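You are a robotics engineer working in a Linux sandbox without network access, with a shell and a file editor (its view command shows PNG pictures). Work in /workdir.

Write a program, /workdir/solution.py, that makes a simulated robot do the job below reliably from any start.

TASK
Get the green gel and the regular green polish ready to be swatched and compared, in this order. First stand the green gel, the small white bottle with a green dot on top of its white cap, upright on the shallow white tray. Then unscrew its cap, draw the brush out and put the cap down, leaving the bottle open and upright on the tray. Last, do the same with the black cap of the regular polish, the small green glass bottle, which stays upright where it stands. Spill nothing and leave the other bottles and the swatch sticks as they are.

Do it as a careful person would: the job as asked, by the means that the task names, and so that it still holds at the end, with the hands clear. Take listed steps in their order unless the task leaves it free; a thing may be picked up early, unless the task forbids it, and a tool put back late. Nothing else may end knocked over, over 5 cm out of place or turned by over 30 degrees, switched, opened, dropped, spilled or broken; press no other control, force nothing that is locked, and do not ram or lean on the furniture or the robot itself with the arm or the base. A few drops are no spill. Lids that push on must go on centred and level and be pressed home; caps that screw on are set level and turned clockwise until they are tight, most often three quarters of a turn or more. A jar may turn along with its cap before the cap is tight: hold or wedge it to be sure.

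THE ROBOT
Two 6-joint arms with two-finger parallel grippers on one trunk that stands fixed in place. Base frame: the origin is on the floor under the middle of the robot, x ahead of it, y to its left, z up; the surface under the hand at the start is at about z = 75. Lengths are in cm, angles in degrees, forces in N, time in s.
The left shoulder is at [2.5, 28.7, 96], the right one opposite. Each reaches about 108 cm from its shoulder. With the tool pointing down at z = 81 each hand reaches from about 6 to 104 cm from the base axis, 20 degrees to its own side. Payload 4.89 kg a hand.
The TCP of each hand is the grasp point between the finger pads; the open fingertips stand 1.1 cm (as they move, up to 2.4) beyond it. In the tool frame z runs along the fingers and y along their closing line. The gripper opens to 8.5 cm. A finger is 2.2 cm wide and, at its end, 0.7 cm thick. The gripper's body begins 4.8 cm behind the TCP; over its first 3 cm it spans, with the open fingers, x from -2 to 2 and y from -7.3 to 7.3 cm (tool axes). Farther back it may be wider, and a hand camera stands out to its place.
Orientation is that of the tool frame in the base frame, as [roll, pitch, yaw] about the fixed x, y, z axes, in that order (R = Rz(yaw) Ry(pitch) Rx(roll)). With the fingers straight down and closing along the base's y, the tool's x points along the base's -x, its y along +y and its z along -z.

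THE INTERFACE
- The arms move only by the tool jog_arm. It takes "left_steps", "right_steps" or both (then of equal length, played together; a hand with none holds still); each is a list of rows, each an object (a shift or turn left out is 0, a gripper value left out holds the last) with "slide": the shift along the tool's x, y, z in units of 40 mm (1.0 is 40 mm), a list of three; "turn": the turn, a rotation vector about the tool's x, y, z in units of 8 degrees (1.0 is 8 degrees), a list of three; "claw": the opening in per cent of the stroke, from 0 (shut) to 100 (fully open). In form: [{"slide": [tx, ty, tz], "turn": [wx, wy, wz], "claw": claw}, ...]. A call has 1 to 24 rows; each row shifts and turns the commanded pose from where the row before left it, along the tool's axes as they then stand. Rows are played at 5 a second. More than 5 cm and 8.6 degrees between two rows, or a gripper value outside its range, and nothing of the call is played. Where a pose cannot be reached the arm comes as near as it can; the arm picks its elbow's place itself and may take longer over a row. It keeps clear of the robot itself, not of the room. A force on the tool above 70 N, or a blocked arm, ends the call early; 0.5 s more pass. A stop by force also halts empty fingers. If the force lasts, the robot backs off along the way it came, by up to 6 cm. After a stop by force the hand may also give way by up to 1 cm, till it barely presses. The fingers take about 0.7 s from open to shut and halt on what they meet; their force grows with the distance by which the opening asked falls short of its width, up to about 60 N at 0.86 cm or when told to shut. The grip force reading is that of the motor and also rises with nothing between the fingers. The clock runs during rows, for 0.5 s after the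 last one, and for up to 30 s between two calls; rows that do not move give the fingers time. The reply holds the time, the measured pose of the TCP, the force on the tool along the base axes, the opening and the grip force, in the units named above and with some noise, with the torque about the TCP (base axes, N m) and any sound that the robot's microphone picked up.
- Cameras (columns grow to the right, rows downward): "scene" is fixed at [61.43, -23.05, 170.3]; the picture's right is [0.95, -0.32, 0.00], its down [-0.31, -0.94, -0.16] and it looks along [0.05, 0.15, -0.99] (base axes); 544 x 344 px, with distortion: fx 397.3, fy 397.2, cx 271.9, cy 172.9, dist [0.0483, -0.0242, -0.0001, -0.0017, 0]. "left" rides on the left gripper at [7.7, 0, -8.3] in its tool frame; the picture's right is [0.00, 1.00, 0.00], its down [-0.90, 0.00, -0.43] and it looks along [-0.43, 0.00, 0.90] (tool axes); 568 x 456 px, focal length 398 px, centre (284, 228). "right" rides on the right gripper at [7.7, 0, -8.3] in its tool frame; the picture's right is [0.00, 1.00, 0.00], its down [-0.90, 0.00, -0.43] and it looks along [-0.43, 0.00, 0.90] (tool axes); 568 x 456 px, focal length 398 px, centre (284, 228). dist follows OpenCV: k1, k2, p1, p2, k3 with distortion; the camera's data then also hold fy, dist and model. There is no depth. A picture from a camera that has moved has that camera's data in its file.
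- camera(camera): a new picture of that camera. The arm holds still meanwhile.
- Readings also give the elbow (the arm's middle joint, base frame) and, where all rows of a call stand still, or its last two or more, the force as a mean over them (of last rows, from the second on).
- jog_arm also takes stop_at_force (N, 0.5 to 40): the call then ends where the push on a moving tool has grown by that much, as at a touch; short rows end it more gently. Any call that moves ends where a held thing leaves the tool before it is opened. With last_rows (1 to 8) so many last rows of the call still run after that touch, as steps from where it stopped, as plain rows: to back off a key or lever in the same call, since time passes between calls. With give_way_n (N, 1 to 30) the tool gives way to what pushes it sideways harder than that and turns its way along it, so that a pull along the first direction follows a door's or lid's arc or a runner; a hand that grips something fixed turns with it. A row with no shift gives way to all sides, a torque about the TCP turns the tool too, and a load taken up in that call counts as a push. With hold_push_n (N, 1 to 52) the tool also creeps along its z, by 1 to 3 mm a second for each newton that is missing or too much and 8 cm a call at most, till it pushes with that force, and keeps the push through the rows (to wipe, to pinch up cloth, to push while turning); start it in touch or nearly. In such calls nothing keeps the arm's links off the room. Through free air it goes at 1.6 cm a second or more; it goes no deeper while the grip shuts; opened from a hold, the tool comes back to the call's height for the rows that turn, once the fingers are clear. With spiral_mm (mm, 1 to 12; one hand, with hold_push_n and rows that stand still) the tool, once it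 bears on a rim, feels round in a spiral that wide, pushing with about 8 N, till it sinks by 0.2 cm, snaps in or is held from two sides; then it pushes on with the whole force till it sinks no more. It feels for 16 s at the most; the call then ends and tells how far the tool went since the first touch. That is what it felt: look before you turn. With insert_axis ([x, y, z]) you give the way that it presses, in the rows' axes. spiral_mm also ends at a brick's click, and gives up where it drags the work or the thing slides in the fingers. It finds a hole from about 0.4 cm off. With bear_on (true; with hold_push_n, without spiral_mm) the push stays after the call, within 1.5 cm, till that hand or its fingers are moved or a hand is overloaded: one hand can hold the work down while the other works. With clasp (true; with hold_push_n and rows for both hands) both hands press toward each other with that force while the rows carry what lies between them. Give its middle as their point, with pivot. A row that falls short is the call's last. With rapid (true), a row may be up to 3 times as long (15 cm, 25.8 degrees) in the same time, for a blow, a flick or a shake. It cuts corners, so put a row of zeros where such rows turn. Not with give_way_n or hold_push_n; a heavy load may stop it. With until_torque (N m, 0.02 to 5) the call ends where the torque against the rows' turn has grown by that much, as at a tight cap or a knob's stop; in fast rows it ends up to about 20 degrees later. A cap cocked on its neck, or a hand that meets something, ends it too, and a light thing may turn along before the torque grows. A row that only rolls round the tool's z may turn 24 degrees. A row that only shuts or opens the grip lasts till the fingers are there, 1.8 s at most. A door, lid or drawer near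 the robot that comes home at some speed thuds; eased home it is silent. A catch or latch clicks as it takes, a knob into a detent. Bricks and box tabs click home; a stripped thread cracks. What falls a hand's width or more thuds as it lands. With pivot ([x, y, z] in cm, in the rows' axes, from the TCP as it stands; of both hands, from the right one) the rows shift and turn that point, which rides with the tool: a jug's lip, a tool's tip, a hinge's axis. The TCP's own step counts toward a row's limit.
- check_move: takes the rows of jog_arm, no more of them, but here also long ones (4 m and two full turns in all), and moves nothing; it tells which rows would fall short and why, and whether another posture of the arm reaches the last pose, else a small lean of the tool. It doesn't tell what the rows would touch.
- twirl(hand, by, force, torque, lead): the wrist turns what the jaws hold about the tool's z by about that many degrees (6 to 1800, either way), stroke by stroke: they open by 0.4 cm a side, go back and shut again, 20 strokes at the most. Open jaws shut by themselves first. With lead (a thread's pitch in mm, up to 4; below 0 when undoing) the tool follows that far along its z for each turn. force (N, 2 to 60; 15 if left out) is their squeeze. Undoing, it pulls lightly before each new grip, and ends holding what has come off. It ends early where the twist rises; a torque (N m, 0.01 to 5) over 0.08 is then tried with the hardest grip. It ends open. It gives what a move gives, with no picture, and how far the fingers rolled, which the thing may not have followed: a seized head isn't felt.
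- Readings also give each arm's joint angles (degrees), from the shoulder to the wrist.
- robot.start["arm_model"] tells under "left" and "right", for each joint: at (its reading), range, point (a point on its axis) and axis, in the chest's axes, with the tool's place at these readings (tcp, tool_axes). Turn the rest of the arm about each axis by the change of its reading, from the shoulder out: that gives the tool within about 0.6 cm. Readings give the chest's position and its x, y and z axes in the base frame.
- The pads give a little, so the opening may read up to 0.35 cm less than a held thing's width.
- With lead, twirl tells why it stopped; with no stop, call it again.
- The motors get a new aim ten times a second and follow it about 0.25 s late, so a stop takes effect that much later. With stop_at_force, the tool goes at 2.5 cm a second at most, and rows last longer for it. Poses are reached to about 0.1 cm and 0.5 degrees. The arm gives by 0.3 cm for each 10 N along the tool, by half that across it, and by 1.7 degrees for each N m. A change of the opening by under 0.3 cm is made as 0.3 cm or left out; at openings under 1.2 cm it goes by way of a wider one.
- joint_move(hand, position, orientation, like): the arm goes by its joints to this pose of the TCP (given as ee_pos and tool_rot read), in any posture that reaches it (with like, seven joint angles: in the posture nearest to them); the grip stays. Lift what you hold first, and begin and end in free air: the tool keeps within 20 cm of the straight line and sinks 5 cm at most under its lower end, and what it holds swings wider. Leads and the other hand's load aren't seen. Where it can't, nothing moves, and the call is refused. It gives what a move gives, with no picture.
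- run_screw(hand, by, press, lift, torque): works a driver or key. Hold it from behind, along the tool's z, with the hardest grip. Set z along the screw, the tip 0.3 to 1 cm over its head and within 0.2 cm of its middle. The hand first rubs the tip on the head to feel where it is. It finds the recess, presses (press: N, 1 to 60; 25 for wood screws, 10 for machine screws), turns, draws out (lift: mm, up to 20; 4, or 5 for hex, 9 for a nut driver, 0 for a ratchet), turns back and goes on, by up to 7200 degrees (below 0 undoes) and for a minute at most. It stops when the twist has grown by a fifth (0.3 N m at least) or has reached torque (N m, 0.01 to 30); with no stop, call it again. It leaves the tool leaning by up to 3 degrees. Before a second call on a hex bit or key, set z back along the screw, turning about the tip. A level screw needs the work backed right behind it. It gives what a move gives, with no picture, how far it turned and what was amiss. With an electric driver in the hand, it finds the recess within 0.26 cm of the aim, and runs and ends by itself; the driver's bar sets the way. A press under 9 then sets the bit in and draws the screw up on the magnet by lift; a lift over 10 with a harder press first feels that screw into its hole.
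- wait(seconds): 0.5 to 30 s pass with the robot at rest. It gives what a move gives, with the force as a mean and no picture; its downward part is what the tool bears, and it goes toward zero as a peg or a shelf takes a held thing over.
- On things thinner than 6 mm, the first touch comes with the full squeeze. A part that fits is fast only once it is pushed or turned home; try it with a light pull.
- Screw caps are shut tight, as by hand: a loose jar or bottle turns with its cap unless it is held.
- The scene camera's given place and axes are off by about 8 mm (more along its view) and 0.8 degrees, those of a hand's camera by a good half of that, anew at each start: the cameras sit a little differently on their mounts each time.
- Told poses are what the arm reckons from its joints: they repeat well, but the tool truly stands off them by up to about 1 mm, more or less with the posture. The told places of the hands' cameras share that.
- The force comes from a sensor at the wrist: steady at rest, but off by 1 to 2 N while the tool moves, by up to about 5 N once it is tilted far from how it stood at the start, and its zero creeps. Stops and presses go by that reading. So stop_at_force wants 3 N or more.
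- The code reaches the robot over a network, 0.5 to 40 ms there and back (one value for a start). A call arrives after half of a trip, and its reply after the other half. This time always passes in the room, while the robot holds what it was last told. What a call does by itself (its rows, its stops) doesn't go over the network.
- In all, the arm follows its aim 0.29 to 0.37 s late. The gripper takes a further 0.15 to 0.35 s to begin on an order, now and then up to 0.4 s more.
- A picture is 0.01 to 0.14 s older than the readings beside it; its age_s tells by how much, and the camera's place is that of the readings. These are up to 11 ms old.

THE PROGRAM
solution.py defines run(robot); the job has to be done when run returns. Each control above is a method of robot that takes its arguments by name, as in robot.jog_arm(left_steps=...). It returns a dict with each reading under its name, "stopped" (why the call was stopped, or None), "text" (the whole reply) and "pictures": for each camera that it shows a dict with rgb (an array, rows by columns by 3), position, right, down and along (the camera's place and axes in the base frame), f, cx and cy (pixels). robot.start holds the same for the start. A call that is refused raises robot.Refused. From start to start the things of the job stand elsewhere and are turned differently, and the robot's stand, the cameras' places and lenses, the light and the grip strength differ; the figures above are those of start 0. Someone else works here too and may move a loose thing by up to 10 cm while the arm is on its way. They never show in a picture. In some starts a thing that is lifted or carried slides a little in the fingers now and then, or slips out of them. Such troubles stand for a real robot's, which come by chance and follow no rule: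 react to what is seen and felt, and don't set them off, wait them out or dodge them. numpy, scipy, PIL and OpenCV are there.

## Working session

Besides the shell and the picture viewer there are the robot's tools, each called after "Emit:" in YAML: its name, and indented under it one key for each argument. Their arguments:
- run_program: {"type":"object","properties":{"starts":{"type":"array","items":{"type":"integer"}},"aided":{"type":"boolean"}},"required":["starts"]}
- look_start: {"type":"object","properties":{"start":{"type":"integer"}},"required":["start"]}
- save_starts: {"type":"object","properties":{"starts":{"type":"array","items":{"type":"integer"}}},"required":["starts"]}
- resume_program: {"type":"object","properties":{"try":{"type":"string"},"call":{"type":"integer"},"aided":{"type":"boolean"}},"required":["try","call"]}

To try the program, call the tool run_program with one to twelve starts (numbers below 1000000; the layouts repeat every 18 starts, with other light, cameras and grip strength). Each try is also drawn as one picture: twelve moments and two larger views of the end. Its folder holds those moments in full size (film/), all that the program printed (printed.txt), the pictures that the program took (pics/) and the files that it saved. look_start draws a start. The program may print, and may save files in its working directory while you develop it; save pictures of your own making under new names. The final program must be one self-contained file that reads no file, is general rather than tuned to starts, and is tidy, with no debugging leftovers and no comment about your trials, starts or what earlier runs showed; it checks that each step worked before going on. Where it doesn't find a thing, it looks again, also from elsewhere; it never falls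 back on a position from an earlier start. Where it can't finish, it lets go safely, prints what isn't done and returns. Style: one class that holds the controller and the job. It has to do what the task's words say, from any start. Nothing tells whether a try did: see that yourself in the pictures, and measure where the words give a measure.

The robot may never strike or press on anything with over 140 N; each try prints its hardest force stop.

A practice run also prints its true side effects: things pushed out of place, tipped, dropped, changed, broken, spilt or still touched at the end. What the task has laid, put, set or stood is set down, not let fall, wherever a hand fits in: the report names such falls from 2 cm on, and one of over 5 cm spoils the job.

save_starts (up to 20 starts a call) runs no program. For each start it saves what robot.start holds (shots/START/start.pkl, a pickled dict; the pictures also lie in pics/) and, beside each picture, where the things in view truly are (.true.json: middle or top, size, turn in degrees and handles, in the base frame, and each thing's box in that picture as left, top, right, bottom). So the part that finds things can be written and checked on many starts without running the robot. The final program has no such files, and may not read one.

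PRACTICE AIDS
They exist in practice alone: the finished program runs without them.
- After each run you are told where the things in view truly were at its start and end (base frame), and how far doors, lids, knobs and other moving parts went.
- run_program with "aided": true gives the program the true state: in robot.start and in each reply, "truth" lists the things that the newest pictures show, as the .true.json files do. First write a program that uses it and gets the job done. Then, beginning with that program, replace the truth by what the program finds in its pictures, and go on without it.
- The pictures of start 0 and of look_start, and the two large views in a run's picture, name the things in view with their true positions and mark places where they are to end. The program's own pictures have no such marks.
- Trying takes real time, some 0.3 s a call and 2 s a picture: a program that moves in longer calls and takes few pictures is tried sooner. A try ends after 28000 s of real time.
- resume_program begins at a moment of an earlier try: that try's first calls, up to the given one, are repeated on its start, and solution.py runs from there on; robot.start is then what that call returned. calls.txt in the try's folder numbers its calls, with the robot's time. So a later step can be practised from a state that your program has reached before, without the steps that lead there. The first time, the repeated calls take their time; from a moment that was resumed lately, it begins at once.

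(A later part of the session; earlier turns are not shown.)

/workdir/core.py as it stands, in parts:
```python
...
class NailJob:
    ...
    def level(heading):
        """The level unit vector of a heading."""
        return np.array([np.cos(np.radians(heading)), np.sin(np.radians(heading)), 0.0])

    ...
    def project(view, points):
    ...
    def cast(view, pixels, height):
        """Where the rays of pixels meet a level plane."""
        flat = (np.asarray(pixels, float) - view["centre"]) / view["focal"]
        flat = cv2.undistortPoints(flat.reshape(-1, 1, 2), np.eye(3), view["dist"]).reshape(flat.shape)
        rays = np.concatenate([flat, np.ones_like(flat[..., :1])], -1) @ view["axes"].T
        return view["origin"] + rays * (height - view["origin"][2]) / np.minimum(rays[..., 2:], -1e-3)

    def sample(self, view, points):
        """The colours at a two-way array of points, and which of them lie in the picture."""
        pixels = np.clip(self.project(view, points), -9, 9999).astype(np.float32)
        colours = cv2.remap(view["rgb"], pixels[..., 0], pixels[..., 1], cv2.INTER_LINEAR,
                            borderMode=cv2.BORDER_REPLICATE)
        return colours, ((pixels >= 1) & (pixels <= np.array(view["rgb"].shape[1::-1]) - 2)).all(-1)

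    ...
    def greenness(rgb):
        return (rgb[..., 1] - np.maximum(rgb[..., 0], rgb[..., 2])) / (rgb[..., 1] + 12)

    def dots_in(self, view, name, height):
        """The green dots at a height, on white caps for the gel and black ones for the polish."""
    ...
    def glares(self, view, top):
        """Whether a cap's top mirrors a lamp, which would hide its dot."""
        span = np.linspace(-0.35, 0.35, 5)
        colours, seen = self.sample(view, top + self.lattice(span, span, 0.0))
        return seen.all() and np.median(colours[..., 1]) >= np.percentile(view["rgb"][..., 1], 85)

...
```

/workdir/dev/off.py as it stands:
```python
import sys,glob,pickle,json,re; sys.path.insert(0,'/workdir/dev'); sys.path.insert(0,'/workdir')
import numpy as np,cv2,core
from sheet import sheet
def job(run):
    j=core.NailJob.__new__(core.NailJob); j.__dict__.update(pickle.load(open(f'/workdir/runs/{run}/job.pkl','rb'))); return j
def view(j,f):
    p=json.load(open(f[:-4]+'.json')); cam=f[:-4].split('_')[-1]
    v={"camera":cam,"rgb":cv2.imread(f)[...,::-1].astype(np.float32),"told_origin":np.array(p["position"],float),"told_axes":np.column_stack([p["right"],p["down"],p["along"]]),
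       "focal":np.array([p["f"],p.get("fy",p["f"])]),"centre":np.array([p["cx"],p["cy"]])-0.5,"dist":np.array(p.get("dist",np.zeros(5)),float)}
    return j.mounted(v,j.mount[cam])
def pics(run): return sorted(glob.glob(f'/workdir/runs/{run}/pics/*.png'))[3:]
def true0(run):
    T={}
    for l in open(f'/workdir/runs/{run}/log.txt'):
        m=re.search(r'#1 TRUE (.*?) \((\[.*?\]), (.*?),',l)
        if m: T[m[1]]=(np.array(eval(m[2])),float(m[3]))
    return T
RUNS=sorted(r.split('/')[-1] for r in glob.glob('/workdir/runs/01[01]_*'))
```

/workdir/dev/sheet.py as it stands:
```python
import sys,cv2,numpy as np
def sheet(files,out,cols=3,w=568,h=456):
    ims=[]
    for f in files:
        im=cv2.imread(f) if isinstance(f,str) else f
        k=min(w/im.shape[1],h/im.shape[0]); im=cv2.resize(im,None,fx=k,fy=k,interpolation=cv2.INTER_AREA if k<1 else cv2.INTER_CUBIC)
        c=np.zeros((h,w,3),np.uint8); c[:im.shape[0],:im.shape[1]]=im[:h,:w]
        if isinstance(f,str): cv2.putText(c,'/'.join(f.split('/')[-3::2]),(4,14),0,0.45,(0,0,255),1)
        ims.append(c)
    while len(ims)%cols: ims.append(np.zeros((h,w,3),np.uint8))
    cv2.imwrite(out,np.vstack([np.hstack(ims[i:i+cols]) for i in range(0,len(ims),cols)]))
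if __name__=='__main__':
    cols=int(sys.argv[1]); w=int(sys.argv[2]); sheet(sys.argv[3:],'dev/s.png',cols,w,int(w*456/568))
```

Emit:
run_program:
  starts: [100,101,102,103,104,105,106,107,108,109]
  aided: false

```text
start 100: the program ran to its end; ended at 470 s after 274 calls; force stops 0; side effects: none; picture: runs/016_start100/film.png
truly, at the start (base frame, cm): green gel bottle middle [88.1, -4.6, 77.7], turned -117.0 degrees; white swatch tray middle [53.6, 0.9, 75.6], turned -9.0 degrees; green polish bottle middle [61.0, 15.0, 77.6], turned -90.0 degrees; brush cap middle [61.0, 15.0, 79.2], turned -90.0 degrees; ninety-nine second button middle [87.5, 35.9, 84.3], slid to -0.0 (shut 0.0, open 0.2); sixty second button middle [87.5, 39.5, 84.3], slid to -0.0 (shut 0.0, open 0.2); thirty second button middle [87.5, 43.1, 84.3], slid to -0.0 (shut 0.0, open 0.2); yellow swatch stick middle [79.5, 22.6, 75.3], turned 179.0 degrees; gel curing lamp middle [93.0, 39.5, 79.6], turned -90.0 degrees; curing lamp tray middle [90.7, 39.5, 76.2], slid to 0.0 (shut 0.0, open 12.5); lint-free wipe middle [75.6, -26.6, 75.0], its own corners [[72.2, -23.7, 75.0], [72.8, -29.8, 75.0], [79.0, -29.5, 75.0], [78.4, -23.3, 75.0]], 100% lying open; purple swatch stick middle [77.6, -18.5, 75.3], turned -178.0 degrees; orange swatch stick middle [78.2, -15.3, 75.3], turned 178.0 degrees; lint-free wipe middle [73.9, -34.1, 75.0], its own corners [[71.1, -30.6, 75.0], [70.5, -36.8, 75.1], [76.7, -37.6, 75.0], [77.3, -31.4, 75.1]], 100% lying open; pink swatch stick middle [77.8, -12.2, 75.3], turned -179.0 degrees; practice tip stick middle [71.3, 65.3, 75.2], turned -90.0 degrees
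truly, at the end (base frame, cm): green gel bottle middle [54.5, 1.0, 78.0], turned -118.0 degrees; white swatch tray middle [53.6, 0.9, 75.6], turned -10.0 degrees; green polish bottle middle [60.9, 15.0, 77.6], turned -90.0 degrees; emery board middle [71.5, -65.5, 75.2], turned -89.0 degrees; dusting brush middle [78.0, -65.0, 78.7], turned -90.0 degrees; drill bit middle [73.5, -55.5, 76.0], turned to -0.0 degrees (shut 0.0, open 360.0); nail drill middle [73.5, -47.0, 76.0], turned -90.0 degrees; cleanser refill bottle middle [86.0, -71.2, 82.4], turned -105.0 degrees; buffing block middle [79.5, -51.0, 76.2], turned -86.0 degrees
truly, parts that move: ninety-nine second button slides from 0 (shut) to 2 (open) mm: -0 at the start, -0 to -0 on the way, -0 at the end; sixty second button slides from 0 (shut) to 2 (open) mm: -0 at the start, -0 to -0 on the way, -0 at the end; thirty second button slides from 0 (shut) to 2 (open) mm: -0 at the start, -0 to -0 on the way, -0 at the end; curing lamp tray slides from 0 (shut) to 125 (open) mm: 0 at the start, 0 to 0 on the way, 0 at the end; dryer fan turns from 0 (shut) to 360 (open) degrees: -0 at the start, -0 to -0 on the way, -0 at the end; drill switch slides from 0 (shut) to 7 (open) mm: 0 at the start, 0 to 0 on the way, 0 at the end; cleanser dispenser lid turns from 0 (shut) to 125 (open) degrees: 0 at the start, 0 to 0 on the way, 0 at the end; drill bit turns from 0 (shut) to 360 (open) degrees: -0 at the start, -0 to -0 on the way, -0 at the end
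Both bottles stand open, the gel on the tray.

start 101: the program ran to its end; ended at 502 s after 296 calls; force stops 0; side effects: none; picture: runs/016_start101/film.png
truly, at the start (base frame, cm): green gel bottle middle [88.1, -9.6, 77.7], turned -117.0 degrees; white swatch tray middle [52.5, -5.0, 75.6], turned 25.0 degrees; green polish bottle middle [61.0, 10.0, 77.6], turned -90.0 degrees; brush cap middle [61.0, 10.0, 79.2], turned -90.0 degrees; ninety-nine second button middle [87.5, 30.9, 84.3], slid to -0.0 (shut 0.0, open 0.2); sixty second button middle [87.5, 34.5, 84.3], slid to -0.0 (shut 0.0, open 0.2); yellow swatch stick middle [79.5, 17.6, 75.3], turned 179.0 degrees; thirty second button middle [87.5, 38.1, 84.3], slid to -0.0 (shut 0.0, open 0.2); pink swatch stick middle [77.8, -17.2, 75.3], turned -179.0 degrees; purple swatch stick middle [77.6, -23.5, 75.3], turned -178.0 degrees; orange swatch stick middle [78.2, -20.3, 75.3], turned 178.0 degrees; brush cap middle [77.8, -2.4, 76.0], turned -47.0 degrees; lint-free wipe middle [75.6, -31.6, 75.0], its own corners [[72.2, -28.7, 75.0], [72.8, -34.9, 75.0], [79.0, -34.5, 75.0], [78.4, -28.3, 75.0]], 100% lying open; green swatch stick middle [78.1, -6.3, 75.3], turned -177.0 degrees; blue swatch stick middle [83.6, 4.2, 75.3], turned -119.0 degrees; cleanser dispenser lid middle [88.2, -32.5, 85.0], turned to 0.0 degrees (shut 0.0, open 125.0)
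truly, at the end (base frame, cm): green gel bottle middle [53.5, -5.2, 78.0], turned -119.0 degrees; white swatch tray middle [52.6, -5.1, 75.6], turned 25.0 degrees; green polish bottle middle [61.0, 10.0, 77.6], turned -89.0 degrees; practice tip stick middle [71.3, 60.3, 75.2], turned -90.0 degrees; drill bit middle [73.5, -60.5, 76.0], turned to -0.0 degrees (shut 0.0, open 360.0); emery board middle [71.5, -70.5, 75.2], turned -89.0 degrees; dusting brush middle [78.0, -70.0, 78.7], turned -90.0 degrees; practice tip stick middle [74.4, 60.2, 75.2], turned -92.0 degrees; nail drill middle [73.5, -52.0, 76.0], turned -90.0 degrees; practice tip stick middle [77.5, 59.0, 75.2], turned -89.0 degrees; buffing block middle [79.5, -56.0, 76.2], turned -86.0 degrees
truly, parts that move: ninety-nine second button slides from 0 (shut) to 2 (open) mm: -0 at the start, -0 to -0 on the way, -0 at the end; sixty second button slides from 0 (shut) to 2 (open) mm: -0 at the start, -0 to -0 on the way, -0 at the end; thirty second button slides from 0 (shut) to 2 (open) mm: -0 at the start, -0 to -0 on the way, -0 at the end; cleanser dispenser lid turns from 0 (shut) to 125 (open) degrees: 0 at the start, 0 to 0 on the way, 0 at the end; drill switch slides from 0 (shut) to 7 (open) mm: 0 at the start, 0 to 0 on the way, 0 at the end; dryer fan turns from 0 (shut) to 360 (open) degrees: -0 at the start, -0 to -0 on the way, -0 at the end; remover dispenser lid turns from 0 (shut) to 125 (open) degrees: 0 at the start, 0 to 0 on the way, 0 at the end; drill bit turns from 0 (shut) to 360 (open) degrees: -0 at the start, -0 to -0 on the way, -0 at the end
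Both bottles stand open, the gel on the tray.

start 102: the program ran to its end; ended at 568 s after 341 calls; force stops 0; side effects: none; picture: runs/016_start102/film.png
truly, at the start (base frame, cm): green gel bottle middle [93.1, -14.6, 77.7], turned -117.0 degrees; white swatch tray middle [60.4, -35.5, 75.6], turned 52.0 degrees; green polish bottle middle [66.0, 5.0, 77.6], turned -90.0 degrees; brush cap middle [66.0, 5.0, 79.2], turned -90.0 degrees; lint-free wipe middle [80.6, -36.6, 75.0], its own corners [[77.2, -33.7, 75.0], [77.8, -39.9, 75.0], [84.0, -39.5, 75.0], [83.4, -33.3, 75.0]], 100% lying open; lint-free wipe middle [78.9, -44.1, 75.0], its own corners [[76.1, -40.6, 75.0], [75.5, -46.8, 75.1], [81.7, -47.6, 75.0], [82.3, -41.4, 75.1]], 100% lying open; purple swatch stick middle [82.6, -28.5, 75.3], turned -178.0 degrees; cleanser dispenser lid middle [93.2, -37.5, 85.0], turned to 0.0 degrees (shut 0.0, open 125.0); orange swatch stick middle [83.2, -25.3, 75.3], turned 178.0 degrees; pink swatch stick middle [82.8, -22.2, 75.3], turned -179.0 degrees; drill switch middle [78.5, -55.9, 77.3], slid to 0.0 (shut 0.0, open 0.7); remover dispenser lid middle [94.2, -47.5, 85.0], turned to 0.0 degrees (shut 0.0, open 125.0); nail drill middle [78.5, -57.0, 76.0], turned -90.0 degrees; cleanser dispenser middle [93.5, -37.5, 80.0], turned -90.0 degrees; glass brush dish middle [85.5, -51.5, 76.8], turned -90.0 degrees; brush cap middle [94.3, -19.9, 79.3], turned -50.0 degrees
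truly, at the end (base frame, cm): green gel bottle middle [60.6, -29.4, 78.0], turned -120.0 degrees; white swatch tray middle [60.4, -35.5, 75.6], turned 52.0 degrees; green polish bottle middle [66.0, 5.0, 77.6], turned -89.0 degrees; brush cap middle [58.3, -57.0, 75.9], turned 161.0 degrees; drill switch middle [78.5, -55.9, 77.3], slid to 0.0 (shut 0.0, open 0.7); drill bit middle [78.5, -65.5, 76.0], turned to -0.0 degrees (shut 0.0, open 360.0); practice tip stick middle [76.3, 55.3, 75.2], turned -90.0 degrees; nail drill middle [78.5, -57.0, 76.0], turned -90.0 degrees; emery board middle [76.5, -75.5, 75.2], turned -89.0 degrees; practice tip stick middle [79.4, 55.2, 75.2], turned -92.0 degrees; dusting brush middle [83.0, -75.0, 78.7], turned -90.0 degrees
truly, parts that move: cleanser dispenser lid turns from 0 (shut) to 125 (open) degrees: 0 at the start, 0 to 0 on the way, 0 at the end; drill switch slides from 0 (shut) to 7 (open) mm: 0 at the start, 0 to 0 on the way, 0 at the end; remover dispenser lid turns from 0 (shut) to 125 (open) degrees: 0 at the start, 0 to 0 on the way, 0 at the end; ninety-nine second button slides from 0 (shut) to 2 (open) mm: -0 at the start, -0 to -0 on the way, -0 at the end; sixty second button slides from 0 (shut) to 2 (open) mm: -0 at the start, -0 to -0 on the way, -0 at the end; dryer fan turns from 0 (shut) to 360 (open) degrees: -0 at the start, -0 to -0 on the way, -0 at the end; thirty second button slides from 0 (shut) to 2 (open) mm: -0 at the start, -0 to -0 on the way, -0 at the end; drill bit turns from 0 (shut) to 360 (open) degrees: -0 at the start, -0 to -0 on the way, -0 at the end
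Both bottles stand open, the gel on the tray.

start 103: the program ran to its end; ended at 476 s after 280 calls; force stops 0; side effects: none; picture: runs/016_start103/film.png
truly, at the start (base frame, cm): green gel bottle middle [93.1, -9.6, 77.7], turned -117.0 degrees; white swatch tray middle [59.2, -27.1, 75.6], turned 20.0 degrees; green polish bottle middle [66.0, 10.0, 77.6], turned -90.0 degrees; brush cap middle [66.0, 10.0, 79.2], turned -90.0 degrees; yellow swatch stick middle [84.5, 17.6, 75.3], turned 179.0 degrees; ninety-nine second button middle [92.5, 30.9, 84.3], slid to -0.0 (shut 0.0, open 0.2); sixty second button middle [92.5, 34.5, 84.3], slid to -0.0 (shut 0.0, open 0.2); brush cap middle [82.8, -2.4, 76.0], turned -47.0 degrees; thirty second button middle [92.5, 38.1, 84.3], slid to -0.0 (shut 0.0, open 0.2); blue swatch stick middle [88.6, 4.2, 75.3], turned -119.0 degrees; green swatch stick middle [83.1, -6.3, 75.3], turned -177.0 degrees; brush cap middle [97.5, 2.5, 79.3], turned -102.0 degrees; purple swatch stick middle [82.6, -23.5, 75.3], turned -178.0 degrees; blue gel bottle middle [90.4, -3.9, 77.7], turned -4.0 degrees; lint-free wipe middle [80.6, -31.6, 75.0], its own corners [[77.2, -28.7, 75.0], [77.8, -34.9, 75.0], [84.0, -34.5, 75.0], [83.4, -28.3, 75.0]], 100% lying open; brush cap middle [101.5, 15.5, 79.3], turned -102.0 degrees
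truly, at the end (base frame, cm): green gel bottle middle [58.5, -26.6, 78.0], turned -118.0 degrees; white swatch tray middle [59.2, -27.1, 75.6], turned 20.0 degrees; green polish bottle middle [66.0, 10.0, 77.6], turned -89.0 degrees; brush cap middle [65.9, -42.2, 75.9], turned 0.0 degrees; practice tip stick middle [76.3, 60.3, 75.2], turned -90.0 degrees; emery board middle [76.5, -70.5, 75.2], turned -89.0 degrees; drill bit middle [78.5, -60.5, 76.0], turned to -0.0 degrees (shut 0.0, open 360.0); dusting brush middle [83.0, -70.0, 78.7], turned -90.0 degrees; practice tip stick middle [79.4, 60.2, 75.2], turned -92.0 degrees; nail drill middle [78.5, -52.0, 76.0], turned -90.0 degrees
truly, parts that move: ninety-nine second button slides from 0 (shut) to 2 (open) mm: -0 at the start, -0 to -0 on the way, -0 at the end; sixty second button slides from 0 (shut) to 2 (open) mm: -0 at the start, -0 to -0 on the way, -0 at the end; thirty second button slides from 0 (shut) to 2 (open) mm: -0 at the start, -0 to -0 on the way, -0 at the end; drill switch slides from 0 (shut) to 7 (open) mm: 0 at the start, 0 to 0 on the way, 0 at the end; dryer fan turns from 0 (shut) to 360 (open) degrees: -0 at the start, -0 to -0 on the way, -0 at the end; remover dispenser lid turns from 0 (shut) to 125 (open) degrees: 0 at the start, 0 to 0 on the way, 0 at the end; cleanser dispenser lid turns from 0 (shut) to 125 (open) degrees: 0 at the start, 0 to 0 on the way, 0 at the end; drill bit turns from 0 (shut) to 360 (open) degrees: -0 at the start, -0 to -0 on the way, -0 at the end
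Both bottles stand open, the gel on the tray.

start 104: the program ran to its end; ended at 459 s after 279 calls; force stops 0; side effects: none; picture: runs/016_start104/film.png
truly, at the start (base frame, cm): green gel bottle middle [98.1, -14.6, 77.7], turned -117.0 degrees; white swatch tray middle [64.5, -11.2, 75.6], turned 143.0 degrees; green polish bottle middle [71.0, 5.0, 77.6], turned -90.0 degrees; brush cap middle [71.0, 5.0, 79.2], turned -90.0 degrees; lint-free wipe middle [83.9, -44.1, 75.0], its own corners [[81.1, -40.6, 75.0], [80.5, -46.8, 75.1], [86.7, -47.6, 75.0], [87.3, -41.5, 75.1]], 100% lying open; lint-free wipe middle [85.6, -36.6, 75.0], its own corners [[82.2, -33.7, 75.0], [82.8, -39.9, 75.0], [89.0, -39.5, 75.0], [88.4, -33.3, 75.0]], 100% lying open; purple swatch stick middle [87.6, -28.5, 75.3], turned -178.0 degrees; nail drill middle [83.5, -57.0, 76.0], turned -90.0 degrees
truly, at the end (base frame, cm): green gel bottle middle [64.1, -11.6, 78.0], turned -117.0 degrees; white swatch tray middle [64.5, -11.2, 75.6], turned 143.0 degrees; green polish bottle middle [71.0, 5.0, 77.6], turned -89.0 degrees; drill switch middle [83.5, -55.9, 77.3], slid to 0.0 (shut 0.0, open 0.7); drill bit middle [83.5, -65.5, 76.0], turned to -0.0 degrees (shut 0.0, open 360.0)
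truly, parts that move: drill bit turns from 0 (shut) to 360 (open) degrees: -0 at the start, -0 to -0 on the way, -0 at the end; drill switch slides from 0 (shut) to 7 (open) mm: 0 at the start, 0 to 0 on the way, 0 at the end; cleanser dispenser lid turns from 0 (shut) to 125 (open) degrees: 0 at the start, 0 to 0 on the way, 0 at the end; ninety-nine second button slides from 0 (shut) to 2 (open) mm: -0 at the start, -0 to -0 on the way, -0 at the end; sixty second button slides from 0 (shut) to 2 (open) mm: -0 at the start, -0 to -0 on the way, -0 at the end; thirty second button slides from 0 (shut) to 2 (open) mm: -0 at the start, -0 to -0 on the way, -0 at the end; curing lamp tray slides from 0 (shut) to 125 (open) mm: 0 at the start, 0 to 0 on the way, 0 at the end
Both bottles stand open, the gel on the tray.

start 105: the program ran to its end; ended at 495 s after 300 calls; force stops 0; side effects: none; picture: runs/016_start105/film.png
truly, at the start (base frame, cm): green gel bottle middle [93.1, -4.6, 77.7], turned -117.0 degrees; white swatch tray middle [59.5, -29.7, 75.6], turned -97.0 degrees; green polish bottle middle [66.0, 15.0, 77.6], turned -90.0 degrees; brush cap middle [66.0, 15.0, 79.2], turned -90.0 degrees; lint-free wipe middle [80.6, -26.6, 75.0], its own corners [[77.2, -23.7, 75.0], [77.8, -29.9, 75.0], [84.0, -29.5, 75.0], [83.4, -23.3, 75.0]], 100% lying open; lint-free wipe middle [78.9, -34.1, 75.0], its own corners [[76.1, -30.6, 75.0], [75.5, -36.8, 75.1], [81.7, -37.6, 75.0], [82.3, -31.4, 75.1]], 100% lying open; purple swatch stick middle [82.6, -18.5, 75.3], turned -178.0 degrees; cleanser dispenser lid middle [93.2, -27.5, 85.0], turned to 0.0 degrees (shut 0.0, open 125.0); orange swatch stick middle [83.2,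 -15.3, 75.3], turned 178.0 degrees; pink swatch stick middle [82.8, -12.2, 75.3], turned -179.0 degrees; yellow swatch stick middle [84.5, 22.6, 75.3], turned 179.0 degrees; drill switch middle [78.5, -45.9, 77.3], slid to 0.0 (shut 0.0, open 0.7); remover dispenser lid middle [94.2, -37.5, 85.0], turned to 0.0 degrees (shut 0.0, open 125.0)
truly, at the end (base frame, cm): green gel bottle middle [59.1, -28.3, 78.0], turned -117.0 degrees; white swatch tray middle [59.5, -29.7, 75.6], turned -97.0 degrees; green polish bottle middle [65.8, 14.9, 77.6], turned -91.0 degrees; emery board middle [76.5, -65.5, 75.2], turned -89.0 degrees; practice tip stick middle [76.3, 65.3, 75.2], turned -90.0 degrees; drill bit middle [78.5, -55.5, 76.0], turned to -0.0 degrees (shut 0.0, open 360.0); dusting brush middle [83.0, -65.0, 78.7], turned -90.0 degrees; practice tip stick middle [79.4, 65.2, 75.2], turned -92.0 degrees; practice tip stick middle [82.5, 64.0, 75.2], turned -89.0 degrees; nail drill middle [78.5, -47.0, 76.0], turned -90.0 degrees
truly, parts that move: cleanser dispenser lid turns from 0 (shut) to 125 (open) degrees: 0 at the start, 0 to 0 on the way, 0 at the end; drill switch slides from 0 (shut) to 7 (open) mm: 0 at the start, 0 to 0 on the way, 0 at the end; remover dispenser lid turns from 0 (shut) to 125 (open) degrees: 0 at the start, 0 to 0 on the way, 0 at the end; drill bit turns from 0 (shut) to 360 (open) degrees: -0 at the start, -0 to -0 on the way, -0 at the end; thirty second button slides from 0 (shut) to 2 (open) mm: -0 at the start, -0 to -0 on the way, -0 at the end; sixty second button slides from 0 (shut) to 2 (open) mm: -0 at the start, -0 to -0 on the way, -0 at the end; ninety-nine second button slides from 0 (shut) to 2 (open) mm: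 -0 at the start, -0 to -0 on the way, -0 at the end; dryer fan turns from 0 (shut) to 360 (open) degrees: -0 at the start, -0 to -0 on the way, -0 at the end
Both bottles stand open, the gel on the tray.

start 106: the program ran to its end; ended at 471 s after 285 calls; force stops 0; side effects: none; picture: runs/016_start106/film.png
truly, at the start (base frame, cm): green gel bottle middle [93.1, -4.6, 77.7], turned -117.0 degrees; white swatch tray middle [59.8, -17.6, 75.6], turned -57.0 degrees; green polish bottle middle [66.0, 15.0, 77.6], turned -90.0 degrees; brush cap middle [66.0, 15.0, 79.2], turned -90.0 degrees; yellow swatch stick middle [84.5, 22.6, 75.3], turned 179.0 degrees; brush cap middle [82.8, 2.6, 76.0], turned -47.0 degrees; purple swatch stick middle [82.6, -18.5, 75.3], turned -178.0 degrees; lint-free wipe middle [80.6, -26.6, 75.0], its own corners [[77.2, -23.7, 75.0], [77.8, -29.8, 75.0], [84.0, -29.5, 75.0], [83.4, -23.3, 75.0]], 100% lying open
truly, at the end (base frame, cm): green gel bottle middle [59.7, -17.9, 78.0], turned -118.0 degrees; white swatch tray middle [59.8, -17.6, 75.6], turned -57.0 degrees; green polish bottle middle [65.9, 15.0, 77.6], turned -90.0 degrees; emery board middle [76.5, -65.5, 75.2], turned -89.0 degrees; drill bit middle [78.5, -55.5, 76.0], turned to -0.0 degrees (shut 0.0, open 360.0); dusting brush middle [83.0, -65.0, 78.7], turned -90.0 degrees; brush cap middle [65.5, -35.9, 75.9], turned -176.0 degrees
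truly, parts that move: drill bit turns from 0 (shut) to 360 (open) degrees: -0 at the start, -0 to -0 on the way, -0 at the end; cleanser dispenser lid turns from 0 (shut) to 125 (open) degrees: 0 at the start, 0 to 0 on the way, 0 at the end; drill switch slides from 0 (shut) to 7 (open) mm: 0 at the start, 0 to 0 on the way, 0 at the end; remover dispenser lid turns from 0 (shut) to 125 (open) degrees: 0 at the start, 0 to 0 on the way, 0 at the end
Both bottles stand open, the gel on the tray.

start 107: the program ran to its end; ended at 389 s after 237 calls; force stops 0; side effects: none; picture: runs/016_start107/film.png
truly, at the start (base frame, cm): green gel bottle middle [98.1, -9.6, 77.7], turned -117.0 degrees; white swatch tray middle [69.4, -28.5, 75.6], turned -79.0 degrees; green polish bottle middle [71.0, 10.0, 77.6], turned -90.0 degrees; brush cap middle [71.0, 10.0, 79.2], turned -90.0 degrees
truly, at the end (base frame, cm): green gel bottle middle [65.0, -23.5, 78.0], turned -117.0 degrees; white swatch tray middle [69.4, -28.5, 75.6], turned -79.0 degrees; green polish bottle middle [71.0, 10.0, 77.6], turned -90.0 degrees; brush cap middle [65.0, -23.5, 79.6], turned -117.0 degrees; lint-free wipe middle [83.9, -39.1, 75.0], its own corners [[81.1, -35.6, 75.0], [80.5, -41.8, 75.1], [86.7, -42.6, 75.0], [87.3, -36.5, 75.1]], 100% lying open; nail drill middle [83.5, -52.0, 76.0], turned -90.0 degrees; lint-free wipe middle [85.6, -31.6, 75.0], its own corners [[82.2, -28.7, 75.0], [82.8, -34.9, 75.0], [89.0, -34.5, 75.0], [88.4, -28.3, 75.0]], 100% lying open; glass brush dish middle [90.5, -46.5, 76.8], turned -90.0 degrees; purple swatch stick middle [87.6, -23.5, 75.3], turned -178.0 degrees; drill bit middle [83.5, -60.5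, 76.0], turned to -0.0 degrees (shut 0.0, open 360.0); cleanser dispenser lid middle [98.2, -32.5, 85.0], turned to 0.0 degrees (shut 0.0, open 125.0); orange swatch stick middle [88.2, -20.3, 75.3], turned 178.0 degrees; buffing block middle [89.5, -56.0, 76.2], turned -86.0 degrees; pink swatch stick middle [87.8, -17.2, 75.3], turned -179.0 degrees; cleanser dispenser middle [98.5, -32.5, 80.0], turned -90.0 degrees; practice tip stick middle [81.3, 60.3, 75.2], turned -90.0 degrees
truly, parts that move: drill bit turns from 0 (shut) to 360 (open) degrees: -0 at the start, -0 to -0 on the way, -0 at the end; drill switch slides from 0 (shut) to 7 (open) mm: 0 at the start, 0 to 0 on the way, 0 at the end; cleanser dispenser lid turns from 0 (shut) to 125 (open) degrees: 0 at the start, 0 to 0 on the way, 0 at the end
Stopped, since the hand gets no hold of the gel. Not done: open the green gel; open the green polish.

start 108: the program ran to its end; ended at 477 s after 282 calls; force stops 0; side effects: none; picture: runs/016_start108/film.png
truly, at the start (base frame, cm): green gel bottle middle [98.1, -14.6, 77.7], turned -117.0 degrees; white swatch tray middle [64.6, -22.6, 75.6], turned 180.0 degrees; green polish bottle middle [71.0, 5.0, 77.6], turned -90.0 degrees; brush cap middle [71.0, 5.0, 79.2], turned -90.0 degrees; drill switch middle [83.5, -55.9, 77.3], slid to 0.0 (shut 0.0, open 0.7); lint-free wipe middle [83.9, -44.1, 75.0], its own corners [[81.1, -40.6, 75.0], [80.5, -46.8, 75.1], [86.7, -47.6, 75.0], [87.3, -41.4, 75.1]], 100% lying open; nail drill middle [83.5, -57.0, 76.0], turned -90.0 degrees; lint-free wipe middle [85.6, -36.6, 75.0], its own corners [[82.2, -33.7, 75.0], [82.8, -39.8, 75.0], [89.0, -39.5, 75.0],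 [88.4, -33.3, 75.0]], 100% lying open; cleanser dispenser lid middle [98.2, -37.5, 85.0], turned to 0.0 degrees (shut 0.0, open 125.0); remover dispenser lid middle [99.2, -47.5, 85.0], turned to 0.0 degrees (shut 0.0, open 125.0); glass brush dish middle [90.5, -51.5, 76.8], turned -90.0 degrees
truly, at the end (base frame, cm): green gel bottle middle [65.5, -22.4, 78.0], turned -117.0 degrees; white swatch tray middle [64.6, -22.6, 75.6], turned 179.0 degrees; green polish bottle middle [71.1, 5.0, 77.6], turned -88.0 degrees; brush cap middle [70.2, -39.8, 75.9], turned 0.0 degrees; drill switch middle [83.5, -55.9, 77.3], slid to 0.0 (shut 0.0, open 0.7); drill bit middle [83.5, -65.5, 76.0], turned to -0.0 degrees (shut 0.0, open 360.0); practice tip stick middle [81.3, 55.3, 75.2], turned -90.0 degrees
truly, parts that move: drill switch slides from 0 (shut) to 7 (open) mm: 0 at the start, 0 to 0 on the way, 0 at the end; cleanser dispenser lid turns from 0 (shut) to 125 (open) degrees: 0 at the start, 0 to 0 on the way, 0 at the end; remover dispenser lid turns from 0 (shut) to 125 (open) degrees: 0 at the start, 0 to 0 on the way, 0 at the end; drill bit turns from 0 (shut) to 360 (open) degrees: -0 at the start, -0 to -0 on the way, -0 at the end; ninety-nine second button slides from 0 (shut) to 2 (open) mm: -0 at the start, -0 to -0 on the way, -0 at the end; sixty second button slides from 0 (shut) to 2 (open) mm: -0 at the start, -0 to -0 on the way, -0 at the end; thirty second button slides from 0 (shut) to 2 (open) mm: -0 at the start, -0 to -0 on the way, -0 at the end; curing lamp tray slides from 0 (shut) to 125 (open) mm: 0 at the start, 0 to 0 on the way, 0 at the end
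Both bottles stand open, the gel on the tray.

start 109: the program ran to its end; ended at 466 s after 277 calls; force stops 0; side effects: none; picture: runs/016_start109/film.png
truly, at the start (base frame, cm): green gel bottle middle [98.1, -4.6, 77.7], turned -117.0 degrees; white swatch tray middle [67.5, -1.2, 75.6], turned 46.0 degrees; green polish bottle middle [71.0, 15.0, 77.6], turned -90.0 degrees; brush cap middle [71.0, 15.0, 79.2], turned -90.0 degrees; lint-free wipe middle [85.6, -26.6, 75.0], its own corners [[82.2, -23.7, 75.0], [82.8, -29.9, 75.0], [89.0, -29.5, 75.0], [88.4, -23.3, 75.0]], 100% lying open; purple swatch stick middle [87.6, -18.5, 75.3], turned -178.0 degrees
truly, at the end (base frame, cm): green gel bottle middle [68.4, -1.5, 78.0], turned -118.0 degrees; white swatch tray middle [67.5, -1.2, 75.6], turned 46.0 degrees; green polish bottle middle [71.0, 15.0, 77.6], turned -90.0 degrees; practice tip stick middle [81.3, 65.3, 75.2], turned -90.0 degrees; emery board middle [81.5, -65.5, 75.2], turned -89.0 degrees
truly, parts that move: drill switch slides from 0 (shut) to 7 (open) mm: 0 at the start, 0 to 0 on the way, 0 at the end; drill bit turns from 0 (shut) to 360 (open) degrees: -0 at the start, -0 to -0 on the way, -0 at the end; cleanser dispenser lid turns from 0 (shut) to 125 (open) degrees: 0 at the start, 0 to 0 on the way, 0 at the end; ninety-nine second button slides from 0 (shut) to 2 (open) mm: -0 at the start, -0 to -0 on the way, -0 at the end; sixty second button slides from 0 (shut) to 2 (open) mm: -0 at the start, -0 to -0 on the way, -0 at the end; thirty second button slides from 0 (shut) to 2 (open) mm: -0 at the start, -0 to -0 on the way, -0 at the end; curing lamp tray slides from 0 (shut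) to 125 (open) mm: 0 at the start, 0 to 0 on the way, 0 at the end
Both bottles stand open, the gel on the tray.
```

```bash
cd /workdir; cmp core.py solution.py; cat runs/016_start107/printed.txt; awk '{printf "%s:%s:%s ",$1,$2,substr($4,1,3)}' runs/016_start107/calls.txt | fold -w 200 | tail -16; echo; ls runs/016_start107/pics/*.png | xargs -n1 basename | tr '\n' ' '
```

```text
Stopped, since the hand gets no hold of the gel. Not done: open the green gel; open the green polish.
1:3.4:jog 2:5.0:jog 3:5.0:cam 4:8.2:jog 5:8.2:cam 6:10.5:jog 7:14.4:jog 8:14.4:cam 9:17.5:jog 10:17.5:cam 11:19.9:jog 12:19.9:cam 13:22.5:jog 14:26.8:jog 15:26.8:cam 16:28.4:jog 17:30.1:jog 18:30.1:ca
m 19:31.8:jog 20:31.8:cam 21:35.5:jog 22:35.6:cam 23:40.3:jog 24:40.3:cam 25:43.4:jog 26:43.4:cam 27:45.8:jog 28:45.8:cam 29:49.1:jog 30:49.1:cam 31:50.6:jog 32:51.7:jog 33:54.2:jog 34:55.9:jog 35:55.
9:cam 36:59.1:jog 37:60.6:jog 38:61.7:jog 39:63.0:jog 40:63.0:cam 41:64.8:jog 42:64.8:cam 43:66.5:jog 44:66.5:cam 45:68.2:jog 46:68.2:cam 47:69.9:jog 48:69.9:cam 49:71.6:jog 50:71.6:cam 51:73.5:jog 52
:73.5:cam 53:75.3:jog 54:75.3:cam 55:77.0:jog 56:77.0:cam 57:78.9:jog 58:78.9:cam 59:80.6:jog 60:80.6:cam 61:82.5:jog 62:82.6:cam 63:84.3:jog 64:84.3:cam 65:86.0:jog 66:86.0:cam 67:87.7:jog 68:87.7:ca
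m 69:89.0:jog 70:90.3:jog 71:93.6:jog 72:93.6:cam 73:95.0:jog 74:96.0:jog 75:98.5:jog 76:102.2:jog 77:106.1:jog 78:106.1:cam 79:109.2:jog 80:109.2:cam 81:111.6:jog 82:113.2:jog 83:114.3:jog 84:118.3:j
og 85:118.3:cam 86:121.4:jog 87:121.4:cam 88:123.7:jog 89:123.7:cam 90:127.1:jog 91:130.6:jog 92:130.6:cam 93:132.4:jog 94:133.7:jog 95:134.8:jog 96:138.5:jog 97:138.5:cam 98:141.9:jog 99:141.9:cam 10
0:145.0:jog 101:145.0:cam 102:149.0:jog 103:149.0:cam 104:151.1:jog 105:151.1:cam 106:152.6:jog 107:154.7:jog 108:159.6:jog 109:163.5:jog 110:163.5:cam 111:166.7:jog 112:166.7:cam 113:169.0:jog 114:17
0.7:jog 115:171.8:jog 116:175.7:jog 117:175.7:cam 118:178.8:jog 119:178.8:cam 120:181.1:jog 121:181.1:cam 122:184.5:jog 123:188.0:jog 124:188.0:cam 125:189.8:jog 126:191.1:jog 127:192.2:jog 128:195.9:
jog 129:195.9:cam 130:199.2:jog 131:199.2:cam 132:202.3:jog 133:202.4:cam 134:206.3:jog 135:206.3:cam 136:208.4:jog 137:208.4:cam 138:210.0:jog 139:212.1:jog 140:217.2:jog 141:221.1:jog 142:221.1:cam 
143:224.2:jog 144:224.2:cam 145:226.5:jog 146:227.8:jog 147:228.9:jog 148:232.8:jog 149:232.8:cam 150:236.0:jog 151:236.0:cam 152:238.3:jog 153:238.3:cam 154:241.7:jog 155:245.2:jog 156:245.2:cam 157:
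247.0:jog 158:248.3:jog 159:249.4:jog 160:253.1:jog 161:253.1:cam 162:256.2:jog 163:256.2:cam 164:259.3:jog 165:259.3:cam 166:263.3:jog 167:263.3:cam 168:265.4:jog 169:265.4:cam 170:267.0:jog 171:269.
1:jog 172:274.0:jog 173:277.9:jog 174:277.9:cam 175:281.0:jog 176:281.0:cam 177:283.3:jog 178:284.6:jog 179:285.7:jog 180:289.6:jog 181:289.6:cam 182:292.8:jog 183:292.8:cam 184:295.1:jog 185:295.1:ca
m 186:298.7:jog 187:302.2:jog 188:302.2:cam 189:304.0:jog 190:305.3:jog 191:306.4:jog 192:310.1:jog 193:310.1:cam 194:313.2:jog 195:313.2:cam 196:316.6:jog 197:316.6:cam 198:320.6:jog 199:320.6:cam 20
0:322.7:jog 201:322.7:cam 202:324.2:jog 203:326.3:jog 204:331.2:jog 205:335.1:jog 206:335.1:cam 207:338.2:jog 208:338.2:cam 209:340.5:jog 210:342.0:jog 211:343.1:jog 212:347.1:jog 213:347.1:cam 214:35
0.2:jog 215:350.2:cam 216:352.5:jog 217:352.5:cam 218:355.9:jog 219:359.4:jog 220:359.4:cam 221:361.2:jog 222:362.5:jog 223:363.6:jog 224:367.3:jog 225:367.3:cam 226:370.4:jog 227:370.4:cam 228:373.5:
jog 229:373.5:cam 230:377.6:jog 231:377.6:cam 232:379.7:jog 233:379.7:cam 234:381.2:jog 235:383.3:jog 236:386.2:jog 237:388.7:jog 
000_left.png 000_right.png 000_scene.png 004_left.png 006_left.png 010_right.png 013_right.png 015_scene.png 019_right.png 022_right.png 024_right.png 027_right.png 029_right.png 032_right.png 034_right.png 037_right.png 043_right.png 049_right.png 051_right.png 054_right.png 056_right.png 058_right.png 061_right.png 063_right.png 065_right.png 068_right.png 070_right.png 072_right.png 075_right.png 077_right.png 079_right.png 082_right.png 087_right.png 094_left.png 097_left.png 103_right.png 105_right.png 107_scene.png 111_right.png 117_right.png 119_right.png 121_right.png 124_right.png 126_right.png 132_left.png 134_left.png 140_right.png 143_right.png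 145_scene.png 148_right.png 154_right.png 156_right.png 159_right.png 161_right.png 163_right.png 169_left.png 171_left.png 177_right.png 179_right.png 181_scene.png 184_right.png 190_right.png 192_right.png 194_right.png 196_right.png 198_right.png 204_left.png 206_left.png 212_right.png 214_right.png 216_scene.png 219_right.png 224_right.png 227_right.png 229_right.png 231_right.png 233_right.png 239_left.png 241_left.png 246_right.png 249_right.png 251_scene.png 254_right.png 259_right.png 261_right.png 264_right.png 266_right.png 268_right.png 
```

View /workdir/runs/016_start107/film.png

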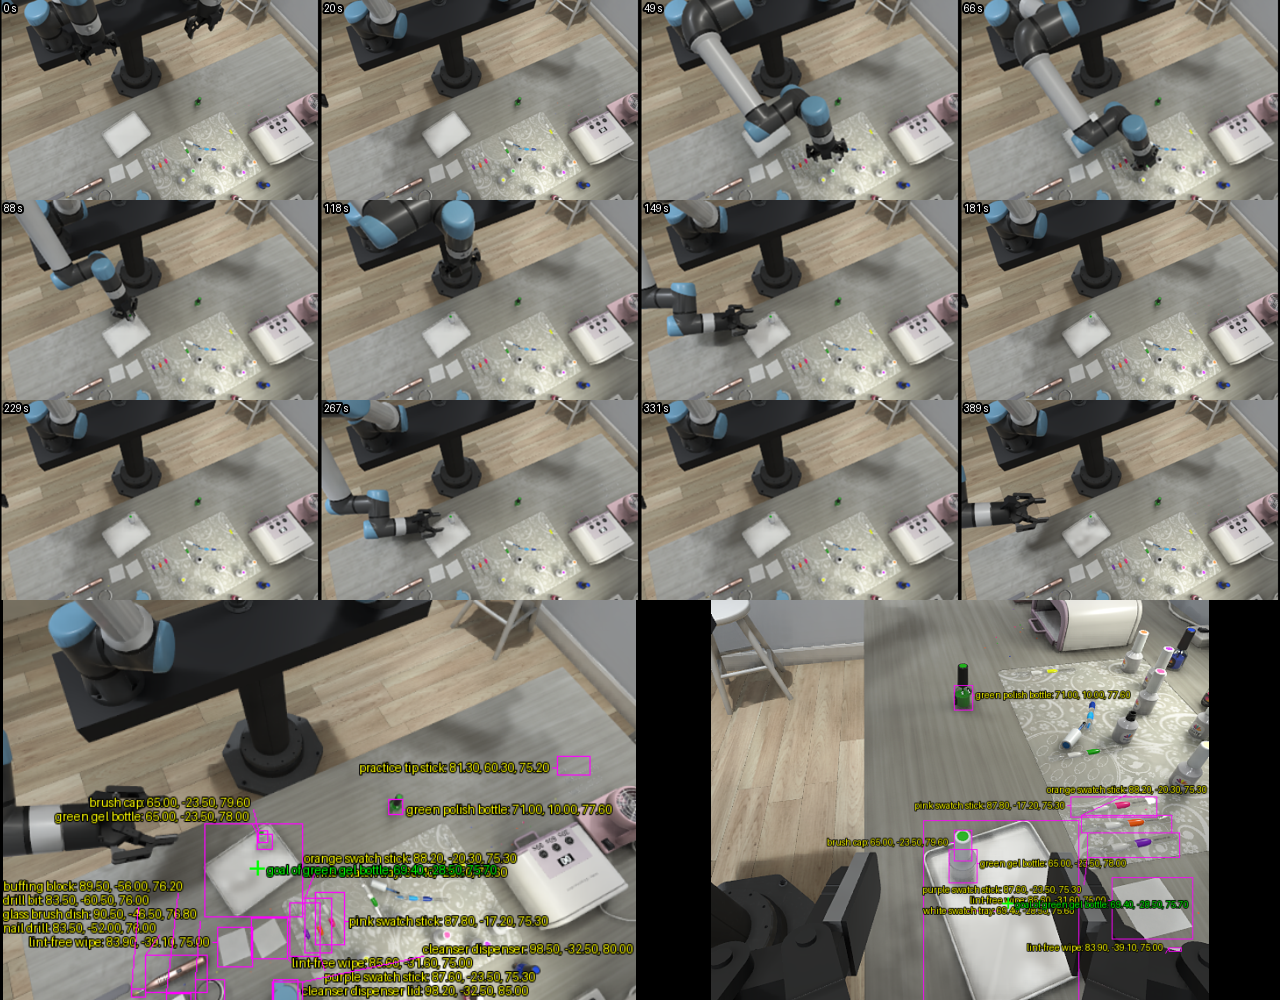

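```bash
cd /workdir; P=runs/016_start107/pics; python3 dev/sheet.py 3 520 $P/117_right.png $P/121_right.png $P/124_right.png $P/126_right.png $P/163_right.png $P/268_right.png; cd dev; cat > t28.py <<'E'
from off import *
np.set_printoptions(precision=2,suppress=True,linewidth=220)
j=job('015_start43'); j.mount={k:np.zeros(6) for k in j.mount}
top=np.array([65.0,-23.5,75.3+7.7])
for n in (124,126,161,163,266,268):
    v=view(j,f'/workdir/runs/016_start107/pics/{n}_right.png')
    print(n,v['origin'],j.project(v,top),j.dots_in(v,'gel',top[2]),j.glares(v,top))
E
python3 t28.py
```

```text
124 [ 62.74 -35.6   97.59] [285.63 214.23] [array([ 64.98, -23.79,  83.  ])] False
126 [ 63.06 -33.52  90.61] [291.1  121.66] [] False
161 [ 62.73 -35.57  97.63] [285.12 217.97] [array([ 65.  , -23.76,  83.  ])] False
163 [ 62.97 -33.65  90.56] [289.97 119.19] [] False
266 [ 62.58 -35.51  97.63] [284.96 217.22] [array([ 65.  , -23.81,  83.  ])] False
268 [ 63.01 -33.65  90.56] [290.2 119.5] [] False
```

View /workdir/dev/s.png

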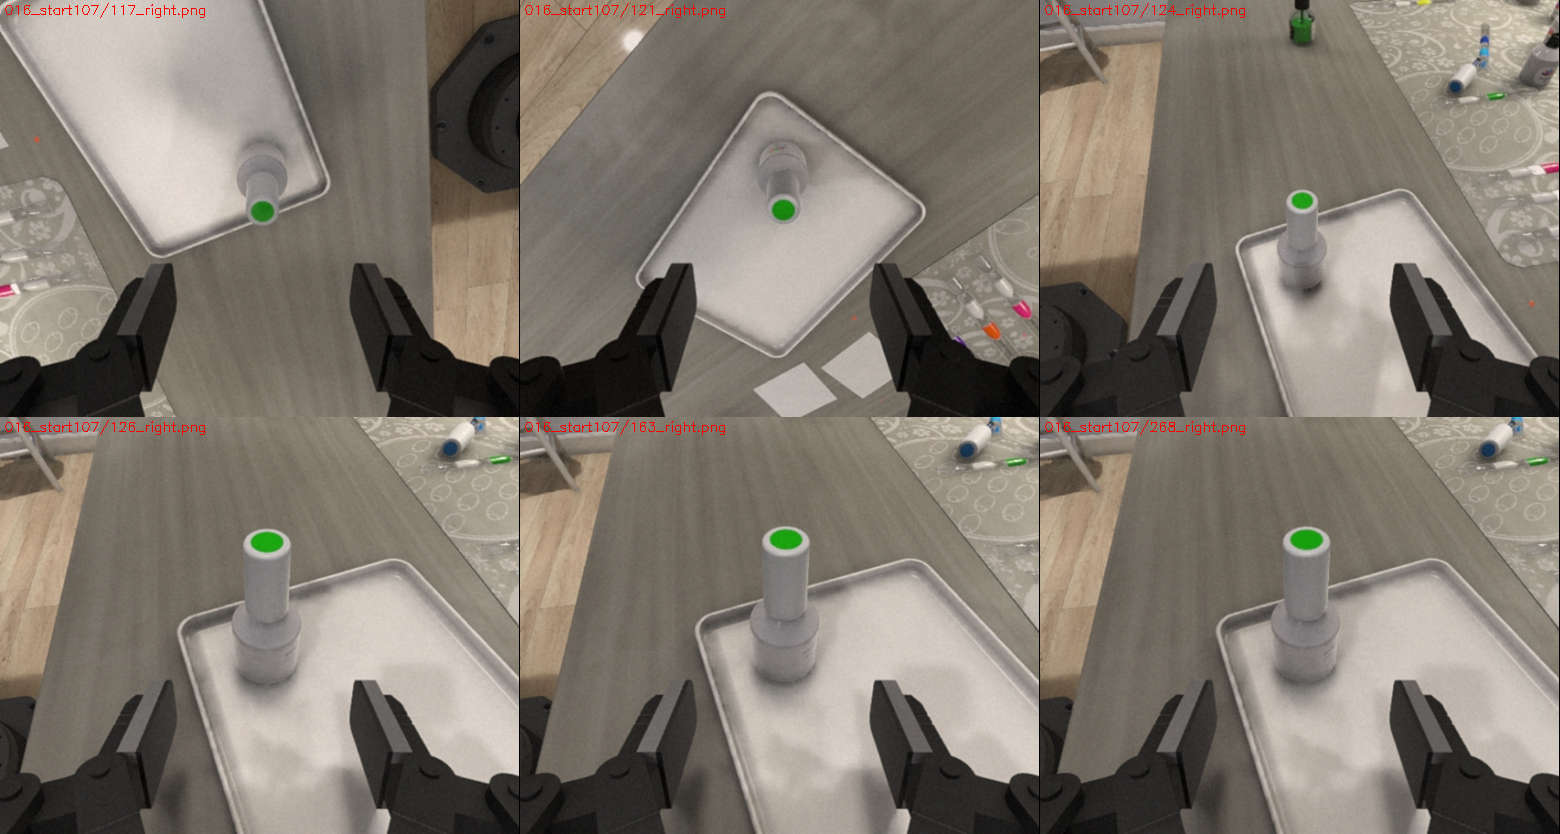

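```bash
cd /workdir/dev; cat > t29.py <<'E'
from off import *
np.set_printoptions(precision=2,suppress=True,linewidth=220)
j=job('015_start43'); j.mount={k:np.zeros(6) for k in j.mount}
def cands(self,view,height):
    green = self.greenness(cv2.GaussianBlur(view["rgb"], (0, 0), 0.8))
    circle = np.array([self.level(angle) for angle in range(0, 360, 15)])
    rings = np.array([0.3, 0.7, 0.76, 0.82])[:, None, None] * circle
    for threshold in (0.3, 0.18, 0.42, 0.09):
        mask = (green > threshold).astype(np.uint8)
        for outline in cv2.findContours(mask, cv2.RETR_LIST, cv2.CHAIN_APPROX_NONE)[0]:
            if len(outline) < 16: continue
            rim = self.cast(view, outline[:, 0], height)
            shape = cv2.moments((rim - rim[0])[:, :2].astype(np.float32))
            if shape["m00"] < 0.3: continue
            middle = rim[0] + np.array([shape["m10"], shape["m01"], 0]) / shape["m00"]
            radii = np.linalg.norm(rim - middle, axis=1)
            colours, seen = self.sample(view, middle + rings)
            yield threshold,middle,radii.mean()/0.61,radii.std()/radii.mean(),np.median(colours,axis=1)
if __name__=='__main__':
  for n in (124,126,163):
    v=view(j,f'/workdir/runs/016_start107/pics/{n}_right.png')
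    for t,m,r,s,c in cands(j,v,83.0):
        if np.linalg.norm(m[:2]-[65,-23.5])<3: print(n,t,m,round(r,2),round(s,3),c.tolist())
E
python3 t29.py
```

```text
124 0.3 [ 64.98 -23.79  83.  ] 0.85 0.032 [[32.5009765625, 159.0478515625, 21.64306640625], [189.74462890625, 185.69140625, 180.296875], [179.6337890625, 175.13037109375, 169.330078125], [146.33203125, 140.626953125, 132.7265625]]
124 0.18 [ 64.98 -23.79  83.  ] 0.92 0.024 [[32.5048828125, 159.00439453125, 21.55859375], [189.708984375, 185.4951171875, 180.4765625], [179.265625, 173.98388671875, 168.6357421875], [145.91748046875, 140.31005859375, 132.388671875]]
124 0.42 [ 64.99 -23.79  83.  ] 0.82 0.03 [[32.2939453125, 158.8330078125, 21.31103515625], [189.2265625, 185.37890625, 180.412109375], [178.68017578125, 173.05908203125, 168.865234375], [146.076171875, 140.396484375, 132.5234375]]
124 0.09 [ 64.99 -23.79  83.  ] 0.97 0.027 [[32.34130859375, 158.8388671875, 21.29296875], [189.2578125, 185.123046875, 180.556640625], [179.0380859375, 172.77392578125, 168.5380859375], [145.3701171875, 139.7197265625, 131.7744140625]]
126 0.3 [ 64.88 -24.19  83.  ] 0.83 0.025 [[26.03125, 166.078125, 14.72412109375], [192.939453125, 187.6796875, 182.720703125], [150.09375, 145.7265625, 138.0400390625], [121.529296875, 113.759765625, 101.16796875]]
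126 0.18 [ 64.88 -24.19  83.  ] 0.87 0.019 [[26.0625, 166.03125, 14.72412109375], [192.888671875, 187.6279296875, 182.6943359375], [150.31640625, 145.787109375, 139.044921875], [121.51123046875, 113.6923828125, 101.0126953125]]
126 0.42 [ 64.88 -24.19  83.  ] 0.8 0.028 [[26.0625, 165.984375, 14.736328125], [192.9375, 187.63232421875, 182.80224609375], [150.1865234375, 145.6298828125, 139.453125], [121.525390625, 113.69091796875, 100.96435546875]]
126 0.09 [ 64.88 -24.19  83.  ] 0.91 0.022 [[25.9375, 166.203125, 14.7373046875], [192.5703125, 187.5498046875, 182.8427734375], [150.26416015625, 145.9609375, 137.4814453125], [121.490234375, 113.765625, 101.24609375]]
163 0.3 [ 64.88 -24.18  83.  ] 0.84 0.021 [[25.466796875, 162.494140625, 13.64697265625], [189.4755859375, 184.87109375, 181.970703125], [153.1259765625, 147.50927734375, 141.265625], [119.22265625, 113.998046875, 101.33984375]]
163 0.18 [ 64.89 -24.17  83.  ] 0.87 0.023 [[25.630859375, 162.541015625, 13.8896484375], [189.3447265625, 184.55908203125, 181.5205078125], [152.716796875, 146.66796875, 140.337890625], [119.296875, 113.955078125, 101.4677734375]]
163 0.42 [ 64.88 -24.18  83.  ] 0.8 0.036 [[25.48388671875, 162.4296875, 13.619140625], [189.73828125, 184.90625, 182.23828125], [152.2734375, 147.2734375, 141.1484375], [119.17578125, 113.904296875, 101.24609375]]
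163 0.09 [ 64.89 -24.18  83.  ] 0.91 0.018 [[25.390625, 162.4765625, 13.591796875], [189.3916015625, 184.80322265625, 181.57421875], [154.0615234375, 148.05078125, 141.9052734375], [119.2734375, 113.82421875, 101.4365234375]]
```

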